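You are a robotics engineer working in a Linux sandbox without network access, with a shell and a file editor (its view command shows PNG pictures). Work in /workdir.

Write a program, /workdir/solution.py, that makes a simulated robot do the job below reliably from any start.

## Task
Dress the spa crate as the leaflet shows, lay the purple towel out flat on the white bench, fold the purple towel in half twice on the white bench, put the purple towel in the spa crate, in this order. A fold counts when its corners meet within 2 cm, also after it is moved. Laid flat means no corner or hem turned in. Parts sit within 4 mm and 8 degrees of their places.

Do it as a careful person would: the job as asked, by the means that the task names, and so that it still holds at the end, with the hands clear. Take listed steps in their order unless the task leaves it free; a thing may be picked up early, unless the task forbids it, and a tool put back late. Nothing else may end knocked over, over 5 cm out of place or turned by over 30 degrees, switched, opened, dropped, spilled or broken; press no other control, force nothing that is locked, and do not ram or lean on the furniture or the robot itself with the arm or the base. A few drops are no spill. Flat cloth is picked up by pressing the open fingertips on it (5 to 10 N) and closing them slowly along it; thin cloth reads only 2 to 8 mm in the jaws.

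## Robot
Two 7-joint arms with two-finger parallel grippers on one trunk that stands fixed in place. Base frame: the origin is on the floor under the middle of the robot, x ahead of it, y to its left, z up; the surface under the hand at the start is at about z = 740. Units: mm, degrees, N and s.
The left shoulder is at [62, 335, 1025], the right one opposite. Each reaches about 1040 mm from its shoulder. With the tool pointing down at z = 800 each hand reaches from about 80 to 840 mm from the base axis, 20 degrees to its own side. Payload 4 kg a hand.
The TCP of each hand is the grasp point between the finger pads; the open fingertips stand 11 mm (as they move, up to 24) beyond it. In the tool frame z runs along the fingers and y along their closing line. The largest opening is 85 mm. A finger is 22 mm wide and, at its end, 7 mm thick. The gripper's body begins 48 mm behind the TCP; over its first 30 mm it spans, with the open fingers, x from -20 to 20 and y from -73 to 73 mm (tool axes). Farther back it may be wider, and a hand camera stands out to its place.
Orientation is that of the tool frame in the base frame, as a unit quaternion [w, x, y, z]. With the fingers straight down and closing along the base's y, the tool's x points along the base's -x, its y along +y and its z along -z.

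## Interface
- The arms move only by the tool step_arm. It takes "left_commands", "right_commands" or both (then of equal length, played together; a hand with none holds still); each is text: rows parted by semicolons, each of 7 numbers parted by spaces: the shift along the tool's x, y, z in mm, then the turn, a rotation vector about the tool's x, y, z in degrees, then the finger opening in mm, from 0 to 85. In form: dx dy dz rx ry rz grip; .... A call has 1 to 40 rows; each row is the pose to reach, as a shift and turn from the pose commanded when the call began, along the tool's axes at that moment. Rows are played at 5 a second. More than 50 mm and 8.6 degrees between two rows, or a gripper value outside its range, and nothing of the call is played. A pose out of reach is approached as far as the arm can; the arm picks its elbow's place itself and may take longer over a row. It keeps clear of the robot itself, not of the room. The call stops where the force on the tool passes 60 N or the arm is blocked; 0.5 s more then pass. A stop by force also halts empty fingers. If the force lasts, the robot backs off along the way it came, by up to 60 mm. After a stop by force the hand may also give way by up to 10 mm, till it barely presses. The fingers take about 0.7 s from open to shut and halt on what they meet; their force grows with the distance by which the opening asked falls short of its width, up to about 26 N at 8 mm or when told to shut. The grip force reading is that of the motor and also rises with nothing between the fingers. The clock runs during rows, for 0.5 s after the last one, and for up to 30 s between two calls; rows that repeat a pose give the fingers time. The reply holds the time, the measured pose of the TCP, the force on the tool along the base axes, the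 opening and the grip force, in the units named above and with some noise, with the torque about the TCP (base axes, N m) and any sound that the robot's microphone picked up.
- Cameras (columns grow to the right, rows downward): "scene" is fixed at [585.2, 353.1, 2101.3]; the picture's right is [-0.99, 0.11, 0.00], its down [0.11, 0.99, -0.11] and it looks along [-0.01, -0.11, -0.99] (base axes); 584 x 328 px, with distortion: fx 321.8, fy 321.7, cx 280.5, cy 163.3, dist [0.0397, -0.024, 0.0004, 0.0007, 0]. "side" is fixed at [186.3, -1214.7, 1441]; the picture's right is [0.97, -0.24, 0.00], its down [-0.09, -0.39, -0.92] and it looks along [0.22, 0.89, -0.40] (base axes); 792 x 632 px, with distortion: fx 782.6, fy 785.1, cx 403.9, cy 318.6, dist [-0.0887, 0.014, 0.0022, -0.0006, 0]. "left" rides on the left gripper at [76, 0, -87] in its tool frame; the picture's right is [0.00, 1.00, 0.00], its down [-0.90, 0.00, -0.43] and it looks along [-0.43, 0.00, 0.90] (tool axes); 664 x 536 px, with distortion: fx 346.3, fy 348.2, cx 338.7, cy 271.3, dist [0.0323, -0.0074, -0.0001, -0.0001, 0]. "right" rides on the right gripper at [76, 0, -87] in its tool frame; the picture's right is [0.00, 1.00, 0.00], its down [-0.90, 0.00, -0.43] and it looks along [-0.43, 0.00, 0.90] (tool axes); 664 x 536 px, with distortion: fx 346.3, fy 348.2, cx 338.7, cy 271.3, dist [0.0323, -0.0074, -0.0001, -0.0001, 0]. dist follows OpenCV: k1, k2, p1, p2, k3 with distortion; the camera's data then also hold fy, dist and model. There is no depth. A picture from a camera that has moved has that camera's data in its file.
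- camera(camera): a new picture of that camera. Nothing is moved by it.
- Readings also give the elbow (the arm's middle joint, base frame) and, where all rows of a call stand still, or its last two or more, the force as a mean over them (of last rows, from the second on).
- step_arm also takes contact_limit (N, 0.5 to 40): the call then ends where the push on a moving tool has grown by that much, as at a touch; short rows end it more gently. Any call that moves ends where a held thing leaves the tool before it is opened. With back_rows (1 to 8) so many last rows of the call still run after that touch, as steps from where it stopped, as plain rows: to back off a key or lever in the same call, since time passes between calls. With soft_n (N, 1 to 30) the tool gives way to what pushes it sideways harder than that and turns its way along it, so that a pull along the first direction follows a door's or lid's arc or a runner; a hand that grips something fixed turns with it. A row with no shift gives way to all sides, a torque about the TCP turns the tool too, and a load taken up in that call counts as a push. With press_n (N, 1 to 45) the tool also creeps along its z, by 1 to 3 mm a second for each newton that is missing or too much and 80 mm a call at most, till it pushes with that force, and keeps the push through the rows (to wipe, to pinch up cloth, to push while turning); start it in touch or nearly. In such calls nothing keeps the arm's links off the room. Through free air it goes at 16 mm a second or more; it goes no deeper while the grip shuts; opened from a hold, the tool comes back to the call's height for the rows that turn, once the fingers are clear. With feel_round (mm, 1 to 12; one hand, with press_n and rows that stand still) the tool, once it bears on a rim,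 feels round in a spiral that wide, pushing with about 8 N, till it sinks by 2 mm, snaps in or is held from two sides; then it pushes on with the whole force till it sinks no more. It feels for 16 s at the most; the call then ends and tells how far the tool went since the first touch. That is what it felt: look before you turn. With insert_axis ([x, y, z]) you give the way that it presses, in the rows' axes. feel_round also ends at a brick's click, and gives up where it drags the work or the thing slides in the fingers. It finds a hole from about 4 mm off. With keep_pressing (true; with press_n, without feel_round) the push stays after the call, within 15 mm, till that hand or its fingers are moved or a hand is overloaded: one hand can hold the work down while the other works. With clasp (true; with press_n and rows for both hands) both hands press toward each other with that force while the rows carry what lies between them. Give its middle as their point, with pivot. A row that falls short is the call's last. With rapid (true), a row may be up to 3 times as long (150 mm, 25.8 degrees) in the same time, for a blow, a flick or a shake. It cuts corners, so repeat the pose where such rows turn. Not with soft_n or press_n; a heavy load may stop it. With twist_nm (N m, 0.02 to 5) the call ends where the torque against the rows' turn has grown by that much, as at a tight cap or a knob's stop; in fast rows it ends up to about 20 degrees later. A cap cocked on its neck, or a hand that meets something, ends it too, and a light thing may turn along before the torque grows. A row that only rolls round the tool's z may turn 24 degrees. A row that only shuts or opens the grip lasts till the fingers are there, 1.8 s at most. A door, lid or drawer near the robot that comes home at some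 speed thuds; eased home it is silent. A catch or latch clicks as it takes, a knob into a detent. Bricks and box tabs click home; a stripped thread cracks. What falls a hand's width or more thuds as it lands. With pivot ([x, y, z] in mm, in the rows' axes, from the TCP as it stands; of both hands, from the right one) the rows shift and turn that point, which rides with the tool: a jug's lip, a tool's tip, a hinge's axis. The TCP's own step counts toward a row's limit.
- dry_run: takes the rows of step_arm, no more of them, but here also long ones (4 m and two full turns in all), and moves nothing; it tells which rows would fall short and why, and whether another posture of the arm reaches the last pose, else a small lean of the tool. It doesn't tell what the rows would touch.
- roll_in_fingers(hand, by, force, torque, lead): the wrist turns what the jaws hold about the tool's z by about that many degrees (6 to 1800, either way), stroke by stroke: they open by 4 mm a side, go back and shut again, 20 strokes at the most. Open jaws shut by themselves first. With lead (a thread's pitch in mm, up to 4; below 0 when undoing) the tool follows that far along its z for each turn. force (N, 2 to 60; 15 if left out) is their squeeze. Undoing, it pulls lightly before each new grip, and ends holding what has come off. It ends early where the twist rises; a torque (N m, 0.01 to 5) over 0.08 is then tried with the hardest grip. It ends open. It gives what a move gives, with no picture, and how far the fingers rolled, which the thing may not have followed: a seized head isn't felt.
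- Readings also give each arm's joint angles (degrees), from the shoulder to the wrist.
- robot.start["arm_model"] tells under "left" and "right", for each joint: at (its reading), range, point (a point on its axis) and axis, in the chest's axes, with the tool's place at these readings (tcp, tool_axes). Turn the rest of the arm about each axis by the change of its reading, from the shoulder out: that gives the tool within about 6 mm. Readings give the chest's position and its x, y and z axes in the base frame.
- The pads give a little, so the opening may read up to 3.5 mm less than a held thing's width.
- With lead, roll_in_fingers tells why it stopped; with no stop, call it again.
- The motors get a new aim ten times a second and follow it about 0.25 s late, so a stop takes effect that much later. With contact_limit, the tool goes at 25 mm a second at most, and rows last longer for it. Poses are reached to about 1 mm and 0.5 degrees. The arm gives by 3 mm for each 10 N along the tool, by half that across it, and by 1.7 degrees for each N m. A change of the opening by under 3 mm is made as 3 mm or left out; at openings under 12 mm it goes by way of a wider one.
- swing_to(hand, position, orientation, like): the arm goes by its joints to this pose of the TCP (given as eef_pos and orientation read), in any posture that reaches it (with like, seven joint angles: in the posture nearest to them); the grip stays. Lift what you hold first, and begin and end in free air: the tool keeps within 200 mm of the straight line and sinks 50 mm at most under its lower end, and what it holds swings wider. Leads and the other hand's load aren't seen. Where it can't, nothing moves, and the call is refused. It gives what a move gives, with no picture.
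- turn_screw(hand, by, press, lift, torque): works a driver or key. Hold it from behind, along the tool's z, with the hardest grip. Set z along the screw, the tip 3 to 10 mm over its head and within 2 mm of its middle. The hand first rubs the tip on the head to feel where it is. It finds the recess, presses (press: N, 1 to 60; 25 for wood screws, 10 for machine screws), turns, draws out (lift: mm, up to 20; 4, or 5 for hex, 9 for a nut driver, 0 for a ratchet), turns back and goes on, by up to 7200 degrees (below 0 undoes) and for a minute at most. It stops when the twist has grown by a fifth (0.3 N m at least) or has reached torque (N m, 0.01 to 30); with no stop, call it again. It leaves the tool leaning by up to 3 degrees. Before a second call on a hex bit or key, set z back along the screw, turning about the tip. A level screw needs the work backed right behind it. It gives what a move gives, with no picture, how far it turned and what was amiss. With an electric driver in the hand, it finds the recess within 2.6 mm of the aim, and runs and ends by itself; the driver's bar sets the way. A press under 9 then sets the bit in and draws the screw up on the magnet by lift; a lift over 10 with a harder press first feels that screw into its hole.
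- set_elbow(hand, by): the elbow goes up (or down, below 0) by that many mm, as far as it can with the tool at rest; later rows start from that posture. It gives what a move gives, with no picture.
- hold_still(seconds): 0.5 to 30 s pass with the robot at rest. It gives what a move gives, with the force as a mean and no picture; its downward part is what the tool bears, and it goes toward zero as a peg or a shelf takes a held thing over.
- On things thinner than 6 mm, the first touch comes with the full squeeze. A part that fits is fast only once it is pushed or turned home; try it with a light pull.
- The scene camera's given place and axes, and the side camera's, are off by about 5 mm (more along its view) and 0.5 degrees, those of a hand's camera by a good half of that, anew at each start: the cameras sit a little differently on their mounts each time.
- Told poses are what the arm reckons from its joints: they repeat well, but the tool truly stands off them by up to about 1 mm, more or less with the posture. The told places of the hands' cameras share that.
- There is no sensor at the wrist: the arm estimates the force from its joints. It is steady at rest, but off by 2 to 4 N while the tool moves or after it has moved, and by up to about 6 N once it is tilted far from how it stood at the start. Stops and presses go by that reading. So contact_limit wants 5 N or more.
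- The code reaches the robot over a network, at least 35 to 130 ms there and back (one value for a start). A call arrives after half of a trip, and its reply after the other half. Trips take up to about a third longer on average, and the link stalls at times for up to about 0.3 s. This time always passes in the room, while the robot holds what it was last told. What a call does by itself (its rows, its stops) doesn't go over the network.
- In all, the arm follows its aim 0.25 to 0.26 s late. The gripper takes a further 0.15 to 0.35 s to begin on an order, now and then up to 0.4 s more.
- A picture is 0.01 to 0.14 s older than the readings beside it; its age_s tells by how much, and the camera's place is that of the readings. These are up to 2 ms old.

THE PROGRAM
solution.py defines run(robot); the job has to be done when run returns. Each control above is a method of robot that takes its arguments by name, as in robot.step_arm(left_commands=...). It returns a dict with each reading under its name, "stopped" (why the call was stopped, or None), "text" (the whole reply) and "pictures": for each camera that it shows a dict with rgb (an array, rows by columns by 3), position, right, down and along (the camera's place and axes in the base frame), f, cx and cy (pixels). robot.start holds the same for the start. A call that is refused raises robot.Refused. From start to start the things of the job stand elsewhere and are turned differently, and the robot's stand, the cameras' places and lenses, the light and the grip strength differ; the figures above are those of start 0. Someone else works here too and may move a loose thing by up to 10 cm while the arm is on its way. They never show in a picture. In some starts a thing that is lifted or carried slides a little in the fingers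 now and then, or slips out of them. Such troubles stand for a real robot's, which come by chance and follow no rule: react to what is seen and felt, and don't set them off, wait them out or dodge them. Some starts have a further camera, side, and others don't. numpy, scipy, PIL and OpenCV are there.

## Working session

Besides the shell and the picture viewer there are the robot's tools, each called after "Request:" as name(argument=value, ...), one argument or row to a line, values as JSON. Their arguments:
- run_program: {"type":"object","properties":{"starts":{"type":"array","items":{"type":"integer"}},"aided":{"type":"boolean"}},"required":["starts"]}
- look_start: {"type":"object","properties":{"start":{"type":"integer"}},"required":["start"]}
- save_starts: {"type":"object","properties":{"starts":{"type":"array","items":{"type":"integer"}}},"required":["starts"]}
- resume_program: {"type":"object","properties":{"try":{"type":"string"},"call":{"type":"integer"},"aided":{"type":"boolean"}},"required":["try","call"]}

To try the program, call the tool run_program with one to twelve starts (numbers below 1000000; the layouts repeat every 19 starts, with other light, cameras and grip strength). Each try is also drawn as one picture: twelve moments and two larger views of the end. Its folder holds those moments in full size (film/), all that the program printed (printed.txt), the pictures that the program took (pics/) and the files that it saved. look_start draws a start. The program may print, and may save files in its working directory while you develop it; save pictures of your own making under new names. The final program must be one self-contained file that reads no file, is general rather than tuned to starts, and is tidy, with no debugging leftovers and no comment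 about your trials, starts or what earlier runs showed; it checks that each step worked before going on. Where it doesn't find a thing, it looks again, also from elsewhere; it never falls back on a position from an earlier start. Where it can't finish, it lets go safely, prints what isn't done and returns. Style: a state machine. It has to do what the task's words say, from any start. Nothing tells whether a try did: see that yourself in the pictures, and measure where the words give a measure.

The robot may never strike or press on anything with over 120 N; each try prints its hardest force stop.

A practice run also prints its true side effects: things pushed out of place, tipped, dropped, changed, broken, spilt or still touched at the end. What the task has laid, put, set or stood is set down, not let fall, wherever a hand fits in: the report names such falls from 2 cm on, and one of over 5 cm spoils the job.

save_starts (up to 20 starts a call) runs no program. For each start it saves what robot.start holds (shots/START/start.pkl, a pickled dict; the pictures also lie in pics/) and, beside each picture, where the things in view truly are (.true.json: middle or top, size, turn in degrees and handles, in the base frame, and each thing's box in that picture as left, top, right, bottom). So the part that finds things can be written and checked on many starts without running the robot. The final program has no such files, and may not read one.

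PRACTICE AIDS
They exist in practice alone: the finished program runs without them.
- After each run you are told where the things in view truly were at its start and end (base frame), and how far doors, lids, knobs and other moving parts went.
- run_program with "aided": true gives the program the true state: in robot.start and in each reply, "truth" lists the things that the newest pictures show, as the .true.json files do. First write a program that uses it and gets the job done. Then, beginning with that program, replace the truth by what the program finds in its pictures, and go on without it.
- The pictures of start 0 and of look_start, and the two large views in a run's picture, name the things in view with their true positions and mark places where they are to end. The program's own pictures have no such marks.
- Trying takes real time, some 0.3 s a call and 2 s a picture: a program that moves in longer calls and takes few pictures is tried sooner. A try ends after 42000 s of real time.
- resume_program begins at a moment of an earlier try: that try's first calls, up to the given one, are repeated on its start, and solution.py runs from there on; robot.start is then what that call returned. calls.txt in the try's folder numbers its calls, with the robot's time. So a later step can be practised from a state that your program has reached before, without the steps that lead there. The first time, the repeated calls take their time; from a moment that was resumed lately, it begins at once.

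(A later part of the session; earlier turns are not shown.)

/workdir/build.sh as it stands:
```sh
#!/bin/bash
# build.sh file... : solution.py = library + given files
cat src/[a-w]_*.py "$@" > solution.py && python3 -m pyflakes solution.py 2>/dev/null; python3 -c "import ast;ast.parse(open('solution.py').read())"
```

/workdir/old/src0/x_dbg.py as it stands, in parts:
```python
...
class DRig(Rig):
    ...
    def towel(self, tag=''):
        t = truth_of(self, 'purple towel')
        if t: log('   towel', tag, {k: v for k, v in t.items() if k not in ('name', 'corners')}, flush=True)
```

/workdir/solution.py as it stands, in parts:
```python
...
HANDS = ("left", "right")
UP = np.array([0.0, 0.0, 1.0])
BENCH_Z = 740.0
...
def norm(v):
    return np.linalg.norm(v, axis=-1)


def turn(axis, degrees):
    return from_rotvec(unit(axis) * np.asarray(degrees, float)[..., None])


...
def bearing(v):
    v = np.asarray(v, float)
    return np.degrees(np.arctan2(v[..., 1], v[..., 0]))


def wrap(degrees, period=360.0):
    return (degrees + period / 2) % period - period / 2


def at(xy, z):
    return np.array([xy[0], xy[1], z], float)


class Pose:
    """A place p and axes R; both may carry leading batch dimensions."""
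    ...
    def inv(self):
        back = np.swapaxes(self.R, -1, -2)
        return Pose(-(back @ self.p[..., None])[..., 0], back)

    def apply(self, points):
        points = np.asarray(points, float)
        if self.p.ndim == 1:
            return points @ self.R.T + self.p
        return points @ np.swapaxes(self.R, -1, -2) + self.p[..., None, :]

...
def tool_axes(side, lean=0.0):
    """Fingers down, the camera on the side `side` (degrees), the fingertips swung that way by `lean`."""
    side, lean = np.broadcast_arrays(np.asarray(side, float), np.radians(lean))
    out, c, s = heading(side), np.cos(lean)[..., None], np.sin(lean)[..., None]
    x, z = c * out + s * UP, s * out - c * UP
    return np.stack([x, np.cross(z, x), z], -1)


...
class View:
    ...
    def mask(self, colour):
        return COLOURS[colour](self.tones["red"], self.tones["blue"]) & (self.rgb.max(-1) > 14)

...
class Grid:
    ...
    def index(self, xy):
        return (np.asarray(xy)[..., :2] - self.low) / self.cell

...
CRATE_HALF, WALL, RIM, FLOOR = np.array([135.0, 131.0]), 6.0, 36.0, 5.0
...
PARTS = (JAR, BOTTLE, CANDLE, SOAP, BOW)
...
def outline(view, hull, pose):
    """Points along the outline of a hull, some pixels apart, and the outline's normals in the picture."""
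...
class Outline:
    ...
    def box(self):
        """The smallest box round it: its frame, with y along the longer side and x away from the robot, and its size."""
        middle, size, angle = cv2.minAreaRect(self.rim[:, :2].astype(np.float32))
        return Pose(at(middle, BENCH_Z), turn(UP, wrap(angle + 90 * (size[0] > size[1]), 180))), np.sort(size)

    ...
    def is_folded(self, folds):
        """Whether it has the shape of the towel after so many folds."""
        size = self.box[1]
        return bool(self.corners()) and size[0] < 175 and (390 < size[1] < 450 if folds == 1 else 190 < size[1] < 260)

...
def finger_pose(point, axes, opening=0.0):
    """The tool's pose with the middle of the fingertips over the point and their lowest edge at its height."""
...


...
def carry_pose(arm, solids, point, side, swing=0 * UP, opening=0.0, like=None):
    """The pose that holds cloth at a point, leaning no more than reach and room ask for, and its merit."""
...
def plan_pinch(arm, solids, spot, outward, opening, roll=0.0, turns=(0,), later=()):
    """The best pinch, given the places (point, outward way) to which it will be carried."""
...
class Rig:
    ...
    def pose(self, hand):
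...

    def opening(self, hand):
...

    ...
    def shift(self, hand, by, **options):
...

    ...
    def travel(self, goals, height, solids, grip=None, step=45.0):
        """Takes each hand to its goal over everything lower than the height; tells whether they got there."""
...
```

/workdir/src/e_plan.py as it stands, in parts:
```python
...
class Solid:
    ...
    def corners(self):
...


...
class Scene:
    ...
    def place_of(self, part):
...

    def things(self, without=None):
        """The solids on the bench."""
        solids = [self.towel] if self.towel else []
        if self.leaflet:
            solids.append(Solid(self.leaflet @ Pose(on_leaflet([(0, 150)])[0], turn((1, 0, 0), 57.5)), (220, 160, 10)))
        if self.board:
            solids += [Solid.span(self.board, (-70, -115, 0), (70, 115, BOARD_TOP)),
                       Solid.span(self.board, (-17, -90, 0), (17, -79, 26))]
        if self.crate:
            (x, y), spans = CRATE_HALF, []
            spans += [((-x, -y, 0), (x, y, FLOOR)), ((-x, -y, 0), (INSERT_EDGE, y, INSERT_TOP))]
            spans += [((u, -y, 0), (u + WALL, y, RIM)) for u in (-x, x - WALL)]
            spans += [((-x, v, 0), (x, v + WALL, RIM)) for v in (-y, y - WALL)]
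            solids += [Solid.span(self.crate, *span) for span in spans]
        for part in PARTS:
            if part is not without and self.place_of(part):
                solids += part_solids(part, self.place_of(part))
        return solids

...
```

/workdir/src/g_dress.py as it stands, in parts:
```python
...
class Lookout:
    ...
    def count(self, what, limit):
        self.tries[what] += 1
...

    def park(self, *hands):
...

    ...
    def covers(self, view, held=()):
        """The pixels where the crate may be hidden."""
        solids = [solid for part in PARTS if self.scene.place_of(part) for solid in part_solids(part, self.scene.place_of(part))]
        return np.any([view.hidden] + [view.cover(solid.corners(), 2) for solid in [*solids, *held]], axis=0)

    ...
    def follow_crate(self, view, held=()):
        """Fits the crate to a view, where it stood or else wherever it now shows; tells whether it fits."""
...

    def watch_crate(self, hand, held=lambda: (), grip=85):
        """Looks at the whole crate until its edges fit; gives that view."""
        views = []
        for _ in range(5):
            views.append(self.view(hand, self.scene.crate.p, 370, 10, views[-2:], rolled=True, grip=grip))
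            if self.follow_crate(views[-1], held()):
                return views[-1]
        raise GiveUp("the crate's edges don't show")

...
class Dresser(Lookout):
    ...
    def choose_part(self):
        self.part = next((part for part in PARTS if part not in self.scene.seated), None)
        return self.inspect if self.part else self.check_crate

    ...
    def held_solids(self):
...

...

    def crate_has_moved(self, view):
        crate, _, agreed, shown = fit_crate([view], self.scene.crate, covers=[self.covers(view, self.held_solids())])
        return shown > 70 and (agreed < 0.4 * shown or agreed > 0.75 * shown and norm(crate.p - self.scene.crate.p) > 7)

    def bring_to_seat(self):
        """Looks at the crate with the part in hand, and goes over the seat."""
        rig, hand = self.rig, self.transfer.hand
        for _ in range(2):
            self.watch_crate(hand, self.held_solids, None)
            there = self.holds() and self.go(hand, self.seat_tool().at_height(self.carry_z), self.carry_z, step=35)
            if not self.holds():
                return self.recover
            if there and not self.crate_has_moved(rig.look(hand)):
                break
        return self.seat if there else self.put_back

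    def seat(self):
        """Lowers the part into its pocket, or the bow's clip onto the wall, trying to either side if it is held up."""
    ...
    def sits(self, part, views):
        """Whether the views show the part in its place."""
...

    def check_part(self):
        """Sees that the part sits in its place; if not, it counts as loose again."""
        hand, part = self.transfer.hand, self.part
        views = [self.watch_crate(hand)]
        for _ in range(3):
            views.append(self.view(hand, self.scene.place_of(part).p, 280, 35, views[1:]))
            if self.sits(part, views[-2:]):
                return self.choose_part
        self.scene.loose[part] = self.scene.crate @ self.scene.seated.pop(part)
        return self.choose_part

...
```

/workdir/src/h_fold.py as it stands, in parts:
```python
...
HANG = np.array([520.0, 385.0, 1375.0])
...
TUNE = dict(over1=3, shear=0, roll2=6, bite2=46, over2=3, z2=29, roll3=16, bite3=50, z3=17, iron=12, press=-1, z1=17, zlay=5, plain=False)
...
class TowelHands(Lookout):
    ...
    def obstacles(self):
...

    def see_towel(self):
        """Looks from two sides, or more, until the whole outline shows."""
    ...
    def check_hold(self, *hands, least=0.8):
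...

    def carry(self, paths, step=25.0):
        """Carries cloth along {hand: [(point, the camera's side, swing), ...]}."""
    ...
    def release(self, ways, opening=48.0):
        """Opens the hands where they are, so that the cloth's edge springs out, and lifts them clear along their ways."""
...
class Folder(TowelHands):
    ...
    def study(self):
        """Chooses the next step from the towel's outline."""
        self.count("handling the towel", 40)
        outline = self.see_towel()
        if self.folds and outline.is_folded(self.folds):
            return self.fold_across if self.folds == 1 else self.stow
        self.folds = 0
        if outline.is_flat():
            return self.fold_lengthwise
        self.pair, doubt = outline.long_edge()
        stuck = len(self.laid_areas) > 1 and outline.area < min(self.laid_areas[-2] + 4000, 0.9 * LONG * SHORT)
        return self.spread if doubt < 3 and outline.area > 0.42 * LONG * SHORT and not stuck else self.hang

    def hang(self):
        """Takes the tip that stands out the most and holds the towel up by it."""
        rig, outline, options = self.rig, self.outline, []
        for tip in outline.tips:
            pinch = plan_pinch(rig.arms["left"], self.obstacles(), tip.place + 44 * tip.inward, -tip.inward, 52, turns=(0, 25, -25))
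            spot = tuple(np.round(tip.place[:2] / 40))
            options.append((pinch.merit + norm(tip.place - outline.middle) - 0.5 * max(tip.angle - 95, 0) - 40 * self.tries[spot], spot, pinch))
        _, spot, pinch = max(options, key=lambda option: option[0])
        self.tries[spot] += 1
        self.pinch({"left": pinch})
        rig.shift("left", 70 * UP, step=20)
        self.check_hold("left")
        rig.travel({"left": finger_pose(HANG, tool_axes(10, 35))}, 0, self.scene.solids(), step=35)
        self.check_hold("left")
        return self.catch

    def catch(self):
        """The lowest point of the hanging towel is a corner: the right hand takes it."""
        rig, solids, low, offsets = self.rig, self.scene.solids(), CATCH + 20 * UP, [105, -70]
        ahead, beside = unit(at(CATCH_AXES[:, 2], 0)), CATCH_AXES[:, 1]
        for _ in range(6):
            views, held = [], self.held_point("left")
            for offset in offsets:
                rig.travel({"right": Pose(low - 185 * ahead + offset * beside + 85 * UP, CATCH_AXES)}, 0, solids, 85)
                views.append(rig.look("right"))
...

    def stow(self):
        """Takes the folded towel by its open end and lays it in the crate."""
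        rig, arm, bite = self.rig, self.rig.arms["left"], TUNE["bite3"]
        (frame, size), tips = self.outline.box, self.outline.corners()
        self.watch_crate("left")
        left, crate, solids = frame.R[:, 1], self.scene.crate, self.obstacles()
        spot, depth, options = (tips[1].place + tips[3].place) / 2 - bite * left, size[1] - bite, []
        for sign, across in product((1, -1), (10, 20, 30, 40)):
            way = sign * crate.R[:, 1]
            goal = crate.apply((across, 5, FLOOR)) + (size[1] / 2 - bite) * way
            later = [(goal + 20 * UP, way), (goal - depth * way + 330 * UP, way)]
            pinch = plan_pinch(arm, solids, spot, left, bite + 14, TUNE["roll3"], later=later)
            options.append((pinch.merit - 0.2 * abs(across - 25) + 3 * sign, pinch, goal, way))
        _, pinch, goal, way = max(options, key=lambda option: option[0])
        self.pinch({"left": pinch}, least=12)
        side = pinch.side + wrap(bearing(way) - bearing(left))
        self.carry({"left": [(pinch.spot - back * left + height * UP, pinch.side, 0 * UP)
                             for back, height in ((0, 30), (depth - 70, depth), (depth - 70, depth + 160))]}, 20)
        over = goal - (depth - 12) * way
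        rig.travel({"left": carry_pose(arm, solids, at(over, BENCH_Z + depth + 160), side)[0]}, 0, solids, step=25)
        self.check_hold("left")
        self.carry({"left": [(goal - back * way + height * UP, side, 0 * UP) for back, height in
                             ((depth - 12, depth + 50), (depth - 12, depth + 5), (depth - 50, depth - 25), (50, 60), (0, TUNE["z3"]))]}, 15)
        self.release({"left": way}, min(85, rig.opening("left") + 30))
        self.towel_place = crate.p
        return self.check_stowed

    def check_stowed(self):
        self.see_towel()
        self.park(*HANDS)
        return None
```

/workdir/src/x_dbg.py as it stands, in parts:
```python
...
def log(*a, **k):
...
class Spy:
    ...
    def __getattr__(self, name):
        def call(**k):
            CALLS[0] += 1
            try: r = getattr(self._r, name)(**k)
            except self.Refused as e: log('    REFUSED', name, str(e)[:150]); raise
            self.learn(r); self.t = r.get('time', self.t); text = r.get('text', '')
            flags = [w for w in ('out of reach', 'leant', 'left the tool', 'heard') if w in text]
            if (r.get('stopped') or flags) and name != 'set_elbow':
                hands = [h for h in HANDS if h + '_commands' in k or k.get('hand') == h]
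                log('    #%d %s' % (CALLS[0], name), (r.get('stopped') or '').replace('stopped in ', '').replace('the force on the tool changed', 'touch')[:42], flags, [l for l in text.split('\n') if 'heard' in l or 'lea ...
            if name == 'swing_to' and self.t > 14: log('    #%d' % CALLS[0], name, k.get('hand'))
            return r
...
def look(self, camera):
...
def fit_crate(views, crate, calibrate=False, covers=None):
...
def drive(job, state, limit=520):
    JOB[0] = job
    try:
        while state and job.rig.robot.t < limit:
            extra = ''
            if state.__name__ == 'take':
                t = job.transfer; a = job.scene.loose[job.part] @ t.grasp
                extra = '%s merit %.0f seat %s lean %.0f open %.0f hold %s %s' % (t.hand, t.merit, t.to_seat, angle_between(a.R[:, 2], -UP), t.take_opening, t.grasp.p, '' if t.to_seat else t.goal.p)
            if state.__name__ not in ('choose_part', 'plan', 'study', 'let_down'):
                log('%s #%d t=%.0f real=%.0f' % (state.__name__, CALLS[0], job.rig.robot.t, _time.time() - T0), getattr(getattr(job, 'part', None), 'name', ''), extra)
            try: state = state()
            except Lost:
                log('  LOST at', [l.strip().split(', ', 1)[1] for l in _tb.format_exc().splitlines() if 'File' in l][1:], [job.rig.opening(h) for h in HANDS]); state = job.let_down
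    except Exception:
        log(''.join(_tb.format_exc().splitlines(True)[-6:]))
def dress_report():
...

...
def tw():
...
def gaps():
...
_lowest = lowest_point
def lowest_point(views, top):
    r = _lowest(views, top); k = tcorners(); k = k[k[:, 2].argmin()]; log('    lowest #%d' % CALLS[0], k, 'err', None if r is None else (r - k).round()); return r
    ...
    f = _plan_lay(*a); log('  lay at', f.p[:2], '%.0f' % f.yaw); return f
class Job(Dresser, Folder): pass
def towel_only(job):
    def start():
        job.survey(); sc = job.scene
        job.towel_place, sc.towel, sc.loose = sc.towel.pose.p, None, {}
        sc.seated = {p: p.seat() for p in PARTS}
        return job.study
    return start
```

```bash
cd /workdir; python3 - <<'E'
s=open('src/h_fold.py').read()
def rep(a,b,new):
    global s
    i=s.index(a); j=s.index(b,i) if b else len(s); s=s[:i]+new+s[j:]
s=s.replace('''        outline = self.see_towel()
        if self.folds and''','''        outline = self.see_towel()
        if self.scene.crate_holds(outline.middle):
            return self.check_stowed
        if self.folds and''')
rep('''        self.pinch({"left": pinch})
        rig.shift("left", 70''','    def catch','''        self.pinch({"left": pinch})
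        rig.shift("left", 70 * UP, step=20)
        return self.hold_up

    def hold_up(self):
        self.check_hold("left")
        self.rig.travel({"left": finger_pose(HANG, tool_axes(10, 35))}, 0, self.scene.solids(), step=35)
        self.check_hold("left")
        return self.catch

''')
s=s.replace('rig, outline, options = self.rig, self.outline, []','rig, outline, options = self.rig, self.outline, []')
rep('    def stow(self)',None,'''    def stow(self):
        """Takes the folded towel by its open end and lays it in the crate."""
        rig, arm, bite = self.rig, self.rig.arms["left"], TUNE["bite3"]
        (frame, size), tips = self.outline.box, self.outline.corners()
        self.watch_crate("left")
        left, crate, solids = frame.R[:, 1], self.scene.crate, self.obstacles()
        spot, depth, options = (tips[1].place + tips[3].place) / 2 - bite * left, size[1] - bite, []
        for sign, across in product((1, -1), (10, 20, 30, 40)):
            place = Pose((across, 5 + sign * (size[1] / 2 - bite), FLOOR), turn(UP, 90 * sign))
            goal, way = (crate @ place).p, sign * crate.R[:, 1]
            later = [(goal + 20 * UP, way), (goal - depth * way + 330 * UP, way)]
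            pinch = plan_pinch(arm, solids, spot, left, bite + 14, TUNE["roll3"], later=later)
            options.append((pinch.merit - 0.2 * abs(across - 25) + 3 * sign, pinch, place))
        _, pinch, place = max(options, key=lambda option: option[0])
        self.pinch({"left": pinch}, least=11)
        self.carry({"left": [(pinch.spot - back * left + height * UP, pinch.side, 0 * UP)
                             for back, height in ((0, 30), (depth - 70, depth), (depth - 70, depth + 160))]}, 20)
        for _ in range(3):
            goal = self.scene.crate @ place
            side = pinch.side + wrap(goal.yaw - bearing(left))
            over = carry_pose(arm, solids, goal.apply((12 - depth, 0, depth + 155)), side)[0]
            self.towel_place = goal.p
            rig.travel({"left": over}, 0, solids, step=25)
            self.check_hold("left")
            view = rig.look("left")
            if not (self.crate_has_moved(view) and self.follow_crate(view)):
                break
        self.carry({"left": [(goal.apply((-back, 0, height)), side, 0 * UP) for back, height in
                             ((depth - 12, depth + 50), (depth - 12, depth + 5), (depth - 50, depth - 25), (50, 60), (0, TUNE["z3"]))]}, 15)
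        self.release({"left": goal.R[:, 0] / 2}, min(85, rig.opening("left") + 30))
        self.towel_place = self.scene.crate.p
        return self.study

    def check_stowed(self):
        """Sees that the towel lies within the crate's walls, still folded."""
        self.watch_crate("left")
        if self.folds == 2 and self.outline.is_folded(2) and self.scene.crate_holds(self.outline.rim):
            return self.check_job
        return self.fetch

    def fetch(self):
        """Takes the towel out of the crate again by its middle."""
        self.count("putting the towel in the crate", 4)
        outline, self.folds = self.outline, 0
        spot = at(outline.grid.xy.reshape(-1, 2)[outline.depth.argmax()], BENCH_Z + FLOOR + 8)
        pinch = plan_pinch(self.rig.arms["left"], self.obstacles(), spot, outline.box[0].R[:, 1], 50, turns=(0, 90, 180, -90))
        self.pinch({"left": pinch})
        self.carry({"left": [(spot + height * UP, pinch.side, 0 * UP) for height in (60, 250, 450)]}, 20)
        return self.hold_up


# ---------------------------------------------------------------- the job as a whole

class Job(Dresser, Folder):
    """Runs the states, one after the other, from the survey to the last check."""

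    def turn_to_towel(self):
        if self.scene.towel:
            self.towel_place, self.scene.towel = self.scene.towel.pose.p, None
        return self.study

    def check_job(self):
        """Sees that the parts have stayed in their places while the towel was handled."""
        views = []
        for part in PARTS:
            if not self.confirm(part, "left", views):
                self.count("keeping the crate dressed", 2)
                return self.choose_part
        self.park(*HANDS)
        return None
''')
open('src/h_fold.py','w').write(s)

s=open('src/g_dress.py').read()
s=s.replace("return self.inspect if self.part else self.check_crate","return self.inspect if self.part else self.turn_to_towel")
rep('    def check_part(self)',None,'''    def confirm(self, part, hand, views):
        """Adds views until they show the part in its place; if three more don't, it counts as loose again."""
        for more in range(4):
            if more:
                views.append(self.view(hand, self.scene.place_of(part).p, 280, 35, views[-2:]))
            if len(views) > 1 and self.sits(part, views[-2:]):
                return True
        self.scene.loose[part] = self.scene.crate @ self.scene.seated.pop(part)
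        return False

    def check_part(self):
        self.confirm(self.part, self.transfer.hand, [self.watch_crate(self.transfer.hand)])
        return self.choose_part
''')
rep('    def crate_has_moved','    def bring_to_seat','')
s=s.replace("if there and not self.crate_has_moved(rig.look(hand)):","if there and not self.crate_has_moved(rig.look(hand), self.held_solids()):")
s=s.replace('''    def watch_crate(''','''    def crate_has_moved(self, view, held=()):
        crate, _, agreed, shown = fit_crate([view], self.scene.crate, covers=[self.covers(view, held)])
        return shown > 70 and (agreed < 0.4 * shown or agreed > 0.75 * shown and norm(crate.p - self.scene.crate.p) > 7)

    def watch_crate(''')
s=s.replace('''        return np.any([view.hidden] + [view.cover''','''        towel = ndimage.binary_dilation(ndimage.binary_opening(view.mask("purple"), iterations=2), iterations=6)
        return np.any([view.hidden, towel] + [view.cover''')
open('src/g_dress.py','w').write(s)

s=open('src/e_plan.py').read()
s=s.replace('''    def things(self, without=None):''','''    def crate_holds(self, points):
        return (np.abs(self.crate.inv().apply(points)[..., :2]) < CRATE_HALF).all()

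    def things(self, without=None):''')
open('src/e_plan.py','w').write(s)

s=open('src/x_dbg.py').read()
s=s.replace("class Job(Dresser, Folder): pass\n","")
s=s.replace("""            if name == 'swing_to' and""","""            if 'left_elbow' in r and r['left_elbow'][0] < 70 and r['left_elbow'][1] > 400: log('    elbow #%d' % CALLS[0], r['left_elbow'], r['left_eef_pos'])
            if name == 'swing_to' and""")
s=s.replace("def lowest_point(views, top):","def lowest_point(views, top):")
s=s.replace("""        sc.seated = {p: p.seat() for p in PARTS}
        return job.study""","""        sc.seated = {p: p.seat() for p in PARTS}; job.check_job = None
        return job.study""")
s=s.replace("if state.__name__ not in ('choose_part', 'plan', 'study', 'let_down'):","if state.__name__ not in ('choose_part', 'plan', 'study', 'let_down', 'hold_up'):")
s=s.replace("getattr(getattr(job, 'part', None), 'name', ''), extra)","getattr(getattr(job, 'part', None), 'name', ''), extra)")
open('src/x_dbg.py','w').write(s)
E
cat > exp.py <<'E'
def run(robot):
    TUNE['plain'] = START % 2 == 1
    job = Job(Spy(robot)); drive(job, job.survey, 1100); dress_report(); log('END t=%.0f' % job.rig.robot.t, tw(), gaps())
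E
./build.sh src/x_dbg.py exp.py; grep -n "def confirm" -A16 solution.py | head -30
```

```text
1665:    def confirm(self, part, hand, views):
1666-        """Adds views until they show the part in its place; if three more don't, it counts as loose again."""
1667-        for more in range(4):
1668-            if more:
1669-                views.append(self.view(hand, self.scene.place_of(part).p, 280, 35, views[-2:]))
1670-            if len(views) > 1 and self.sits(part, views[-2:]):
1671-                return True
1672-        self.scene.loose[part] = self.scene.crate @ self.scene.seated.pop(part)
1673-        return False
1674-
1675-    def check_part(self):
1676-        self.confirm(self.part, self.transfer.hand, [self.watch_crate(self.transfer.hand)])
1677-        return self.choose_part
1678-
1679-
1680-# ---------------------------------------------------------------- the job: the towel
1681-
```

Request:
run_program(
  starts=[0,1,2,3,4,5,6,7,8,9,10,11],
  aided=true,
)

```text
start 0: the program ran to its end; ended at 385 s after 174 calls; force stops 0; side effects: none; picture: runs/017_start0/film.png
truly, at the start (base frame, mm): spa crate middle [465.0, 143.0, 758.0], turned 110.0 degrees; citrus lotion bottle middle [389.0, -158.0, 795.0], turned -134.0 degrees; bath salts jar middle [537.0, -316.0, 774.0], turned -156.0 degrees; guest soap middle [604.0, -182.0, 782.0], turned -92.0 degrees; red votive candle middle [814.0, -5.0, 765.0], turned 92.0 degrees; yellow clip bow middle [713.0, -162.0, 761.0], turned 162.0 degrees; purple towel middle [573.0, 425.0, 761.0], its own corners [[469.0, 380.0, 745.0], [573.0, 347.0, 745.0], [685.0, 324.0, 746.0], [488.0, 408.0, 794.0]], 28% lying open; white bench top [588.0, 190.0, 740.0], turned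 -90.0 degrees; spa crate top [455.0, 171.0, 745.0], turned 110.0 degrees; spa crate leaflet middle [875.0, 261.0, 873.0], turned -84.0 degrees
truly, at the end (base frame, mm): spa crate middle [465.0, 143.0, 758.0], turned 110.0 degrees; citrus lotion bottle middle [413.0, 20.0, 803.0], turned -132.0 degrees; bath salts jar middle [471.0, 41.0, 782.0], turned -81.0 degrees; guest soap middle [529.0, 63.0, 782.0], turned -69.0 degrees; red votive candle middle [586.0, 84.0, 773.0], turned 34.0 degrees; yellow clip bow middle [713.0, -162.0, 761.0], turned 162.0 degrees; purple towel middle [573.0, 425.0, 761.0], its own corners [[469.0, 380.0, 745.0], [573.0, 347.0, 745.0], [685.0, 324.0, 746.0], [488.0, 408.0, 794.0]], 28% lying open; white bench top [588.0, 190.0, 740.0], turned -90.0 degrees; spa crate top [455.0, 172.0, 745.0], turned 110.0 degrees; spa goods board middle [635.0, -180.0, 753.0], turned -94.0 degrees; artificial plant middle [775.0, -647.0, 1061.0], turned -90.0 degrees; smoked glass vase middle [809.0, -641.0, 885.0], turned -90.0 degrees

start 1: the program ran to its end; ended at 740 s after 316 calls; force stops 0; side effects: none; picture: runs/017_start1/film.png
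truly, at the start (base frame, mm): spa crate middle [498.0, 94.0, 758.0], turned 95.0 degrees; citrus lotion bottle middle [818.0, -87.0, 795.0], turned 10.0 degrees; bath salts jar middle [661.0, -314.0, 774.0], turned -65.0 degrees; guest soap middle [423.0, -134.0, 779.0], turned 36.0 degrees; red votive candle middle [723.0, -12.0, 765.0], turned 146.0 degrees; yellow clip bow middle [450.0, -218.0, 761.0], turned -7.0 degrees; purple towel middle [600.0, 444.0, 760.0], its own corners [[485.0, 409.0, 745.0], [581.0, 363.0, 746.0], [748.0, 367.0, 748.0], [516.0, 456.0, 783.0]], 28% lying open; white bench top [588.0, 190.0, 740.0], turned -90.0 degrees; spa crate top [496.0, 124.0, 745.0], turned 95.0 degrees; tulle frill middle [339.0, -638.0, 971.0]; tulle frill middle [337.0, -670.0, 975.0]; lilac gift bag back handle middle [545.0, -727.0, 1002.0], turned -91.0 degrees; lilac gift bag front handle middle [510.0, -736.0, 997.0], turned -89.0 degrees; fern gift bag back handle middle [317.0, -650.0, 1009.0], turned -90.0 degrees; peony gift bag back handle middle [472.0, -755.0, 1022.0], turned -92.0 degrees; bottle cap middle [442.0, -730.0, 914.0], turned -80.0 degrees
truly, at the end (base frame, mm): spa crate middle [498.0, 95.0, 758.0], turned 95.0 degrees; citrus lotion bottle middle [415.0, -12.0, 803.0], turned 170.0 degrees; bath salts jar middle [477.0, -6.0, 782.0], turned -109.0 degrees; guest soap middle [538.0, -2.0, 782.0], turned 94.0 degrees; red votive candle middle [600.0, 5.0, 773.0], turned 50.0 degrees; yellow clip bow middle [618.0, 206.0, 799.0], turned 95.0 degrees; purple towel middle [494.0, 122.0, 757.0], its own corners [[389.0, 179.0, 760.0], [402.0, 177.0, 767.0], [382.0, 173.0, 748.0], [390.0, 178.0, 754.0]], 26% lying open; white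 bench top [588.0, 190.0, 740.0], turned -90.0 degrees; spa crate top [496.0, 125.0, 745.0], turned 95.0 degrees; tulle frill middle [339.0, -638.0, 971.0]; fern gift bag back handle middle [317.0, -650.0, 1009.0], turned -90.0 degrees; fern gift bag front handle middle [271.0, -655.0, 1003.0], turned -88.0 degrees; bottle cap middle [294.0, -616.0, 914.0], turned -83.0 degrees; tulle frill middle [337.0, -670.0, 975.0]; fern gift bow middle [253.0, -659.0, 986.0], turned -88.0 degrees; clear cap middle [300.0, -691.0, 934.0], turned -85.0 degrees

start 2: the program ran to its end; ended at 651 s after 304 calls; force stops 0; side effects: none; picture: runs/017_start2/film.png
truly, at the start (base frame, mm): spa crate middle [526.0, 110.0, 758.0], turned -108.0 degrees; citrus lotion bottle middle [685.0, -315.0, 795.0], turned 58.0 degrees; bath salts jar middle [511.0, -144.0, 782.0], turned -65.0 degrees; guest soap middle [517.0, -242.0, 782.0], turned -43.0 degrees; red votive candle middle [696.0, -249.0, 765.0], turned -167.0 degrees; yellow clip bow middle [385.0, -219.0, 757.0], turned 78.0 degrees; purple towel middle [615.0, 377.0, 761.0], its own corners [[516.0, 322.0, 746.0], [622.0, 302.0, 744.0], [748.0, 299.0, 747.0], [550.0, 383.0, 792.0]], 28% lying open; white bench top [588.0, 190.0, 740.0], turned -90.0 degrees; spa crate top [517.0, 81.0, 745.0], turned -108.0 degrees; spa goods board middle [522.0, -184.0, 753.0], turned -89.0 degrees; spa crate leaflet middle [852.0, 277.0, 873.0], turned -89.0 degrees
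truly, at the end (base frame, mm): spa crate middle [526.0, 107.0, 758.0], turned -108.0 degrees; citrus lotion bottle middle [646.0, 173.0, 803.0], turned 127.0 degrees; bath salts jar middle [586.0, 191.0, 782.0], turned 175.0 degrees; guest soap middle [527.0, 212.0, 782.0], turned 72.0 degrees; red votive candle middle [468.0, 231.0, 773.0], turned 143.0 degrees; yellow clip bow middle [350.0, -195.0, 753.0], turned 73.0 degrees; purple towel middle [615.0, 377.0, 761.0], its own corners [[516.0, 322.0, 746.0], [622.0, 302.0, 744.0], [748.0, 299.0, 747.0], [550.0, 383.0, 792.0]], 28% lying open; white bench top [588.0, 190.0, 740.0], turned -90.0 degrees; spa crate top [517.0, 78.0, 745.0], turned -108.0 degrees; spa goods board middle [522.0, -184.0, 753.0], turned -89.0 degrees; bottle cap middle [294.0, -616.0, 914.0], turned -83.0 degrees; shower gel bottle middle [294.0, -616.0, 837.0], turned -83.0 degrees; tulle frill middle [339.0, -638.0, 971.0]

start 3: the program ran to its end; ended at 456 s after 248 calls; force stops 0; side effects: none; picture: runs/017_start3/film.png
truly, at the start (base frame, mm): spa crate middle [651.0, 79.0, 758.0], turned 90.0 degrees; citrus lotion bottle middle [755.0, -160.0, 795.0], turned 143.0 degrees; bath salts jar middle [494.0, -299.0, 763.0], turned 7.0 degrees; guest soap middle [390.0, 45.0, 774.0], turned -88.0 degrees; red votive candle middle [713.0, -283.0, 765.0], turned 96.0 degrees; yellow clip bow middle [446.0, -121.0, 761.0], turned -153.0 degrees; purple towel middle [633.0, 405.0, 759.0], its own corners [[519.0, 386.0, 745.0], [604.0, 336.0, 744.0], [734.0, 266.0, 743.0], [549.0, 428.0, 800.0]], 29% lying open; white bench top [588.0, 190.0, 740.0], turned -90.0 degrees; spa crate top [651.0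, 109.0, 745.0], turned 90.0 degrees; spa goods board middle [492.0, -172.0, 753.0], turned -80.0 degrees
truly, at the end (base frame, mm): spa crate middle [651.0, 79.0, 758.0], turned 90.0 degrees; citrus lotion bottle middle [558.0, -20.0, 803.0], turned 102.0 degrees; bath salts jar middle [620.0, -21.0, 782.0], turned 117.0 degrees; guest soap middle [682.0, -19.0, 782.0], turned -90.0 degrees; red votive candle middle [743.0, -20.0, 773.0], turned 66.0 degrees; yellow clip bow middle [450.0, -129.0, 761.0], turned -145.0 degrees; purple towel middle [633.0, 405.0, 759.0], its own corners [[519.0, 386.0, 745.0], [604.0, 336.0, 744.0], [734.0, 266.0, 743.0], [549.0, 428.0, 800.0]], 29% lying open; white bench top [588.0, 190.0, 740.0], turned -90.0 degrees; spa crate top [651.0, 109.0, 745.0], turned 90.0 degrees; spa goods board middle [493.0, -172.0, 753.0], turned -80.0 degrees

start 4: the program ran to its end; ended at 794 s after 364 calls; force stops 0; side effects: none; picture: runs/017_start4/film.png
truly, at the start (base frame, mm): spa crate middle [501.0, 67.0, 758.0], turned -89.0 degrees; citrus lotion bottle middle [596.0, -131.0, 803.0], turned 123.0 degrees; bath salts jar middle [412.0, -246.0, 774.0], turned 99.0 degrees; guest soap middle [803.0, -233.0, 774.0], turned -106.0 degrees; red votive candle middle [790.0, -160.0, 760.0], turned 89.0 degrees; yellow clip bow middle [766.0, -312.0, 753.0], turned 151.0 degrees; purple towel middle [608.0, 366.0, 762.0], its own corners [[510.0, 312.0, 746.0], [622.0, 290.0, 743.0], [737.0, 286.0, 746.0], [544.0, 382.0, 783.0]], 27% lying open; white bench top [588.0, 190.0, 740.0], turned -90.0 degrees; spa crate top [501.0, 37.0, 745.0], turned -89.0 degrees; tulle frill middle [339.0, -638.0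, 971.0]; lilac gift bag back handle middle [545.0, -727.0, 1002.0], turned -91.0 degrees; fern gift bag back handle middle [317.0, -650.0, 1009.0], turned -90.0 degrees; tulle frill middle [337.0, -670.0, 975.0]; lilac gift bag front handle middle [510.0, -736.0, 997.0], turned -89.0 degrees; peony gift bag back handle middle [472.0, -755.0, 1022.0], turned -92.0 degrees; lilac gift bow middle [492.0, -754.0, 1000.0], turned -89.0 degrees
truly, at the end (base frame, mm): spa crate middle [503.0, 64.0, 758.0], turned -88.0 degrees; citrus lotion bottle middle [593.0, 167.0, 803.0], turned 40.0 degrees; bath salts jar middle [530.0, 165.0, 782.0], turned 7.0 degrees; guest soap middle [468.0, 160.0, 782.0], turned 92.0 degrees; red votive candle middle [406.0, 159.0, 773.0], turned -119.0 degrees; yellow clip bow middle [479.0, -306.0, 753.0], turned -91.0 degrees; purple towel middle [608.0, 366.0, 762.0], its own corners [[510.0, 312.0, 746.0], [622.0, 290.0, 743.0], [737.0, 286.0, 746.0], [544.0, 382.0, 783.0]], 27% lying open; white bench top [588.0, 190.0, 740.0], turned -90.0 degrees; spa crate top [505.0, 33.0, 745.0], turned -88.0 degrees; spa goods board middle [638.0, -187.0, 753.0], turned -91.0 degrees; tulle frill middle [339.0, -638.0, 971.0]; fern gift bag back handle middle [317.0, -650.0, 1009.0], turned -90.0 degrees; fern gift bag front handle middle [271.0, -655.0, 1003.0], turned -88.0 degrees; bottle cap middle [294.0, -616.0, 914.0], turned -83.0 degrees; tulle frill middle [337.0, -670.0, 975.0]; fern gift bow middle [253.0, -659.0, 986.0], turned -88.0 degrees

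start 5: the program ran to its end; ended at 776 s after 379 calls; force stops 0; side effects: none; picture: runs/017_start5/film.png
truly, at the start (base frame, mm): spa crate middle [538.0, 99.0, 758.0], turned -170.0 degrees; citrus lotion bottle middle [817.0, -119.0, 795.0], turned -86.0 degrees; bath salts jar middle [507.0, -303.0, 774.0], turned -117.0 degrees; guest soap middle [748.0, -211.0, 753.0], turned 119.0 degrees; red votive candle middle [599.0, -242.0, 773.0], turned 50.0 degrees; yellow clip bow middle [410.0, -170.0, 753.0], turned -28.0 degrees; purple towel middle [524.0, 422.0, 761.0], its own corners [[434.0, 364.0, 745.0], [543.0, 347.0, 746.0], [653.0, 344.0, 746.0], [454.0, 388.0, 809.0]], 27% lying open; white bench top [588.0, 190.0, 740.0], turned -90.0 degrees; spa crate top [508.0, 94.0, 745.0], turned -170.0 degrees; spa goods board middle [574.0, -174.0, 753.0], turned -90.0 degrees; spa crate leaflet middle [842.0, 230.0, 873.0], turned -88.0 degrees
truly, at the end (base frame, mm): spa crate middle [535.0, 95.0, 758.0], turned -170.0 degrees; citrus lotion bottle middle [649.0, 22.0, 803.0], turned -69.0 degrees; bath salts jar middle [637.0, 84.0, 782.0], turned 26.0 degrees; guest soap middle [626.0, 142.0, 782.0], turned 10.0 degrees; red votive candle middle [615.0, 206.0, 773.0], turned 16.0 degrees; yellow clip bow middle [410.0, -275.0, 754.0], turned 13.0 degrees; purple towel middle [524.0, 422.0, 761.0], its own corners [[434.0, 364.0, 745.0], [543.0, 347.0, 746.0], [653.0, 344.0, 746.0], [454.0, 388.0, 809.0]], 27% lying open; white bench top [588.0, 190.0, 740.0], turned -90.0 degrees; spa crate top [505.0, 90.0, 745.0], turned -170.0 degrees; spa goods board middle [574.0, -174.0, 753.0], turned -90.0 degrees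; bottle cap middle [294.0, -616.0, 914.0], turned -83.0 degrees; tulle frill middle [339.0, -638.0, 971.0]; shower gel bottle middle [294.0, -616.0, 837.0], turned -83.0 degrees; fern gift bag back handle middle [317.0, -650.0, 1009.0], turned -90.0 degrees; fern gift bag middle [286.0, -649.0, 861.0]; tulle frill middle [338.0, -669.0, 975.0]

start 6: the program ran to its end; ended at 765 s after 378 calls; force stops 0; side effects: none; picture: runs/017_start6/film.png
truly, at the start (base frame, mm): spa crate middle [567.0, 72.0, 758.0], turned 86.0 degrees; citrus lotion bottle middle [577.0, -231.0, 803.0], turned 145.0 degrees; bath salts jar middle [707.0, -215.0, 782.0], turned -74.0 degrees; guest soap middle [717.0, -339.0, 774.0], turned 52.0 degrees; red votive candle middle [496.0, -279.0, 765.0], turned -77.0 degrees; yellow clip bow middle [828.0, -115.0, 753.0], turned 54.0 degrees; purple towel middle [601.0, 453.0, 761.0], its own corners [[499.0, 402.0, 745.0], [607.0, 373.0, 747.0], [726.0, 360.0, 747.0], [523.0, 429.0, 789.0]], 28% lying open; white bench top [588.0, 190.0, 740.0], turned -90.0 degrees; spa crate top [570.0, 102.0, 745.0], turned 86.0 degrees; tulle frill middle [339.0, -638.0, 971.0]; tulle frill middle [338.0, -669.0, 975.0]; fern gift bag back handle middle [317.0, -650.0, 1009.0], turned -90.0 degrees; lilac gift bag back handle middle [545.0, -727.0, 1002.0], turned -91.0 degrees; peony gift bag back handle middle [472.0, -755.0, 1022.0], turned -92.0 degrees; lilac gift bag front handle middle [510.0, -736.0, 997.0], turned -89.0 degrees; lilac gift bow middle [492.0, -754.0, 1000.0], turned -89.0 degrees
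truly, at the end (base frame, mm): spa crate middle [563.0, 73.0, 758.0], turned 85.0 degrees; citrus lotion bottle middle [462.0, -17.0, 803.0], turned -143.0 degrees; bath salts jar middle [524.0, -22.0, 782.0], turned -104.0 degrees; guest soap middle [586.0, -27.0, 782.0], turned 85.0 degrees; red votive candle middle [647.0, -33.0, 773.0], turned 88.0 degrees; yellow clip bow middle [840.0, -123.0, 753.0], turned 57.0 degrees; purple towel middle [601.0, 453.0, 761.0], its own corners [[499.0, 402.0, 745.0], [607.0, 373.0, 747.0], [726.0, 360.0, 747.0], [523.0, 429.0, 789.0]], 28% lying open; white bench top [588.0, 190.0, 740.0], turned -90.0 degrees; spa crate top [566.0, 104.0, 745.0], turned 85.0 degrees; spa goods board middle [662.0, -163.0, 753.0], turned -87.0 degrees; spa crate leaflet middle [890.0, 211.0, 873.0], turned -88.0 degrees

start 7: the program ran to its end; ended at 550 s after 260 calls; force stops 0; side effects: none; picture: runs/017_start7/film.png
truly, at the start (base frame, mm): spa crate middle [532.0, 115.0, 758.0], turned 174.0 degrees; citrus lotion bottle middle [837.0, -261.0, 795.0], turned 25.0 degrees; bath salts jar middle [485.0, -171.0, 782.0], turned 45.0 degrees; guest soap middle [596.0, -172.0, 782.0], turned 60.0 degrees; red votive candle middle [521.0, -319.0, 760.0], turned 6.0 degrees; yellow clip bow middle [399.0, -246.0, 757.0], turned -130.0 degrees; purple towel middle [641.0, 438.0, 761.0], its own corners [[529.0, 401.0, 746.0], [618.0, 362.0, 745.0], [731.0, 318.0, 744.0], [563.0, 440.0, 800.0]], 27% lying open; white bench top [588.0, 190.0, 740.0], turned -90.0 degrees; spa crate top [501.0, 119.0, 745.0], turned 174.0 degrees; spa goods board middle [541.0, -202.0, 753.0], turned -84.0 degrees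; spa crate leaflet middle [872.0, 327.0, 873.0], turned -95.0 degrees
truly, at the end (base frame, mm): spa crate middle [532.0, 118.0, 758.0], turned 174.0 degrees; citrus lotion bottle middle [622.0, 16.0, 803.0], turned 68.0 degrees; bath salts jar middle [628.0, 78.0, 782.0], turned -74.0 degrees; guest soap middle [633.0, 140.0, 782.0], turned -5.0 degrees; red votive candle middle [640.0, 202.0, 773.0], turned 76.0 degrees; yellow clip bow middle [422.0, -267.0, 759.0], turned -129.0 degrees; purple towel middle [641.0, 438.0, 761.0], its own corners [[529.0, 401.0, 746.0], [618.0, 362.0, 745.0], [731.0, 318.0, 744.0], [563.0, 440.0, 800.0]], 27% lying open; white bench top [588.0, 190.0, 740.0], turned -90.0 degrees; spa crate top [501.0, 121.0, 745.0], turned 174.0 degrees; spa goods board middle [544.0, -200.0, 753.0], turned -85.0 degrees; tulle frill middle [339.0, -638.0, 971.0]; fern gift bag back handle middle [317.0, -650.0, 1009.0], turned -90.0 degrees; fern gift bag front handle middle [271.0, -655.0, 1003.0], turned -88.0 degrees; bottle cap middle [294.0, -616.0, 914.0], turned -83.0 degrees; tulle frill middle [338.0, -669.0, 975.0]; fern gift bow middle [253.0, -659.0, 986.0], turned -88.0 degrees

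start 8: the program ran to its end; ended at 577 s after 280 calls; force stops 0; side effects: none; picture: runs/017_start8/film.png
truly, at the start (base frame, mm): spa crate middle [499.0, 97.0, 758.0], turned -168.0 degrees; citrus lotion bottle middle [772.0, -220.0, 795.0], turned -117.0 degrees; bath salts jar middle [371.0, -160.0, 774.0], turned -128.0 degrees; guest soap middle [643.0, -95.0, 774.0], turned -12.0 degrees; red votive candle middle [587.0, -321.0, 760.0], turned -7.0 degrees; yellow clip bow middle [669.0, -173.0, 761.0], turned 85.0 degrees; purple towel middle [621.0, 445.0, 760.0], its own corners [[511.0, 452.0, 743.0], [581.0, 376.0, 747.0], [682.0, 303.0, 743.0], [550.0, 483.0, 803.0]], 26% lying open; white bench top [588.0, 190.0, 740.0], turned -90.0 degrees; spa crate top [469.0, 91.0, 745.0], turned -168.0 degrees; tulle frill middle [339.0, -638.0, 971.0]; lilac gift bag back handle middle [545.0, -727.0, 1002.0], turned -91.0 degrees; lilac gift bag front handle middle [510.0, -736.0, 997.0], turned -89.0 degrees; tulle frill middle [337.0, -670.0, 975.0]; fern gift bag back handle middle [317.0, -650.0, 1009.0], turned -90.0 degrees; peony gift bag back handle middle [472.0, -755.0, 1022.0], turned -92.0 degrees; lilac gift bow middle [492.0, -754.0, 1000.0], turned -89.0 degrees
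truly, at the end (base frame, mm): spa crate middle [499.0, 97.0, 758.0], turned -168.0 degrees; citrus lotion bottle middle [615.0, 28.0, 803.0], turned -63.0 degrees; bath salts jar middle [603.0, 87.0, 782.0], turned 12.0 degrees; guest soap middle [589.0, 149.0, 782.0], turned 12.0 degrees; red votive candle middle [575.0, 208.0, 773.0], turned -8.0 degrees; yellow clip bow middle [287.0, -253.0, 753.0], turned 141.0 degrees; purple towel middle [621.0, 445.0, 760.0], its own corners [[511.0, 452.0, 743.0], [581.0, 376.0, 747.0], [682.0, 303.0, 743.0], [550.0, 483.0, 803.0]], 26% lying open; white bench top [588.0, 190.0, 740.0], turned -90.0 degrees; spa crate top [469.0, 91.0, 745.0], turned -168.0 degrees; tulle frill middle [339.0, -638.0, 971.0]; fern gift bag back handle middle [317.0, -650.0, 1009.0], turned -90.0 degrees; fern gift bag front handle middle [271.0, -655.0, 1003.0], turned -88.0 degrees; tulle frill middle [337.0, -670.0, 975.0]; spa goods board middle [583.0, -204.0, 753.0], turned -99.0 degrees; fern gift bow middle [253.0, -659.0, 986.0], turned -88.0 degrees; shower gel bottle middle [294.0, -616.0, 837.0], turned -83.0 degrees

start 9: the program ran to its end; ended at 593 s after 294 calls; force stops 0; side effects: none; picture: runs/017_start9/film.png
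truly, at the start (base frame, mm): spa crate middle [583.0, 104.0, 758.0], turned -162.0 degrees; citrus lotion bottle middle [582.0, -335.0, 795.0], turned 45.0 degrees; bath salts jar middle [307.0, -133.0, 774.0], turned 136.0 degrees; guest soap middle [487.0, -143.0, 782.0], turned 59.0 degrees; red votive candle middle [796.0, -135.0, 765.0], turned 148.0 degrees; yellow clip bow middle [658.0, -160.0, 761.0], turned -77.0 degrees; purple towel middle [612.0, 439.0, 762.0], its own corners [[518.0, 379.0, 745.0], [625.0, 362.0, 745.0], [746.0, 364.0, 743.0], [544.0, 397.0, 800.0]], 26% lying open; white bench top [588.0, 190.0, 740.0], turned -90.0 degrees; spa crate top [554.0, 95.0, 745.0], turned -162.0 degrees; spa goods board middle [588.0, -163.0, 753.0], turned -91.0 degrees
truly, at the end (base frame, mm): spa crate middle [581.0, 105.0, 758.0], turned -162.0 degrees; citrus lotion bottle middle [704.0, 49.0, 803.0], turned 47.0 degrees; bath salts jar middle [683.0, 107.0, 782.0], turned -88.0 degrees; guest soap middle [666.0, 165.0, 782.0], turned -162.0 degrees; red votive candle middle [645.0, 225.0, 773.0], turned 149.0 degrees; yellow clip bow middle [658.0, -164.0, 761.0], turned -80.0 degrees; purple towel middle [612.0, 439.0, 762.0], its own corners [[518.0, 379.0, 745.0], [625.0, 362.0, 745.0], [746.0, 364.0, 743.0], [544.0, 397.0, 800.0]], 26% lying open; white bench top [588.0, 190.0, 740.0], turned -90.0 degrees; spa crate top [552.0, 96.0, 745.0], turned -162.0 degrees; spa goods board middle [589.0, -163.0, 753.0], turned -91.0 degrees; spa crate leaflet middle [899.0, 171.0, 873.0], turned -90.0 degrees

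start 10: the program ran to its end; ended at 583 s after 271 calls; force stops 0; side effects: none; picture: runs/017_start10/film.png
truly, at the start (base frame, mm): spa crate middle [634.0, 65.0, 758.0], turned 102.0 degrees; citrus lotion bottle middle [414.0, -167.0, 795.0], turned 102.0 degrees; bath salts jar middle [584.0, -155.0, 782.0], turned -16.0 degrees; guest soap middle [489.0, -275.0, 774.0], turned 145.0 degrees; red votive candle middle [805.0, -183.0, 765.0], turned 175.0 degrees; yellow clip bow middle [671.0, -267.0, 758.0], turned 91.0 degrees; purple towel middle [620.0, 432.0, 762.0], its own corners [[528.0, 359.0, 746.0], [640.0, 362.0, 745.0], [761.0, 372.0, 746.0], [538.0, 406.0, 779.0]], 28% lying open; white bench top [588.0, 190.0, 740.0], turned -90.0 degrees; spa crate top [627.0, 95.0, 745.0], turned 102.0 degrees; tulle frill middle [339.0, -638.0, 971.0]; tulle frill middle [338.0, -669.0, 975.0]; lilac gift bag front handle middle [510.0, -736.0, 997.0], turned -89.0 degrees; lilac gift bag back handle middle [545.0, -727.0, 1002.0], turned -91.0 degrees; fern gift bag back handle middle [317.0, -650.0, 1009.0], turned -90.0 degrees; peony gift bag back handle middle [472.0, -755.0, 1022.0], turned -92.0 degrees; lilac gift bow middle [492.0, -754.0, 1000.0], turned -89.0 degrees
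truly, at the end (base frame, mm): spa crate middle [633.0, 66.0, 758.0], turned 102.0 degrees; citrus lotion bottle middle [562.0, -51.0, 803.0], turned 70.0 degrees; bath salts jar middle [623.0, -37.0, 782.0], turned 178.0 degrees; guest soap middle [684.0, -25.0, 782.0], turned -78.0 degrees; red votive candle middle [744.0, -12.0, 773.0], turned 108.0 degrees; yellow clip bow middle [626.0, -233.0, 761.0], turned 64.0 degrees; purple towel middle [620.0, 432.0, 762.0], its own corners [[528.0, 359.0, 746.0], [640.0, 362.0, 745.0], [761.0, 372.0, 746.0], [538.0, 406.0, 779.0]], 28% lying open; white bench top [588.0, 190.0, 740.0], turned -90.0 degrees; spa crate top [626.0, 95.0, 745.0], turned 102.0 degrees; spa goods board middle [583.0, -179.0, 753.0], turned -90.0 degrees; tulle frill middle [339.0, -638.0, 971.0]; artificial plant middle [776.0, -647.0, 1061.0], turned -90.0 degrees; smoked glass vase middle [809.0, -641.0, 885.0], turned -90.0 degrees; wicker lantern middle [809.0, -641.0, 894.0], turned -90.0 degrees; body cream tube middle [520.0, -706.0, 864.0], turned -81.0 degrees; lilac gift bag back handle middle [545.0, -727.0, 1002.0], turned -91.0 degrees

start 11: the program ran to its end; ended at 622 s after 297 calls; force stops 0; side effects: none; picture: runs/017_start11/film.png
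truly, at the start (base frame, mm): spa crate middle [596.0, 105.0, 758.0], turned -180.0 degrees; citrus lotion bottle middle [809.0, -254.0, 795.0], turned -109.0 degrees; bath salts jar middle [656.0, -223.0, 782.0], turned -93.0 degrees; guest soap middle [506.0, -350.0, 774.0], turned 148.0 degrees; red votive candle middle [557.0, -243.0, 773.0], turned -154.0 degrees; yellow clip bow middle [588.0, -139.0, 761.0], turned -178.0 degrees; purple towel middle [640.0, 449.0, 762.0], its own corners [[521.0, 425.0, 746.0], [608.0, 371.0, 747.0], [755.0, 327.0, 747.0], [558.0, 469.0, 798.0]], 26% lying open; white bench top [588.0, 190.0, 740.0], turned -90.0 degrees; spa crate top [566.0, 105.0, 745.0], turned -180.0 degrees; spa goods board middle [578.0, -179.0, 753.0], turned -93.0 degrees; spa crate leaflet middle [876.0, 78.0, 873.0], turned -97.0 degrees
truly, at the end (base frame, mm): spa crate middle [594.0, 102.0, 758.0], turned -179.0 degrees; citrus lotion bottle middle [695.0, 11.0, 803.0], turned 15.0 degrees; bath salts jar middle [694.0, 73.0, 782.0], turned -131.0 degrees; guest soap middle [693.0, 134.0, 782.0], turned -179.0 degrees; red votive candle middle [693.0, 195.0, 773.0], turned -52.0 degrees; yellow clip bow middle [589.0, -132.0, 761.0], turned -177.0 degrees; purple towel middle [640.0, 449.0, 762.0], its own corners [[521.0, 425.0, 746.0], [608.0, 371.0, 747.0], [755.0, 327.0, 747.0], [558.0, 469.0, 798.0]], 26% lying open; white bench top [588.0, 190.0, 740.0], turned -90.0 degrees; spa crate top [564.0, 101.0, 745.0], turned -179.0 degrees; spa goods board middle [579.0, -179.0, 753.0], turned -93.0 degrees; spa crate leaflet middle [876.0, 78.0, 873.0], turned -97.0 degrees
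```

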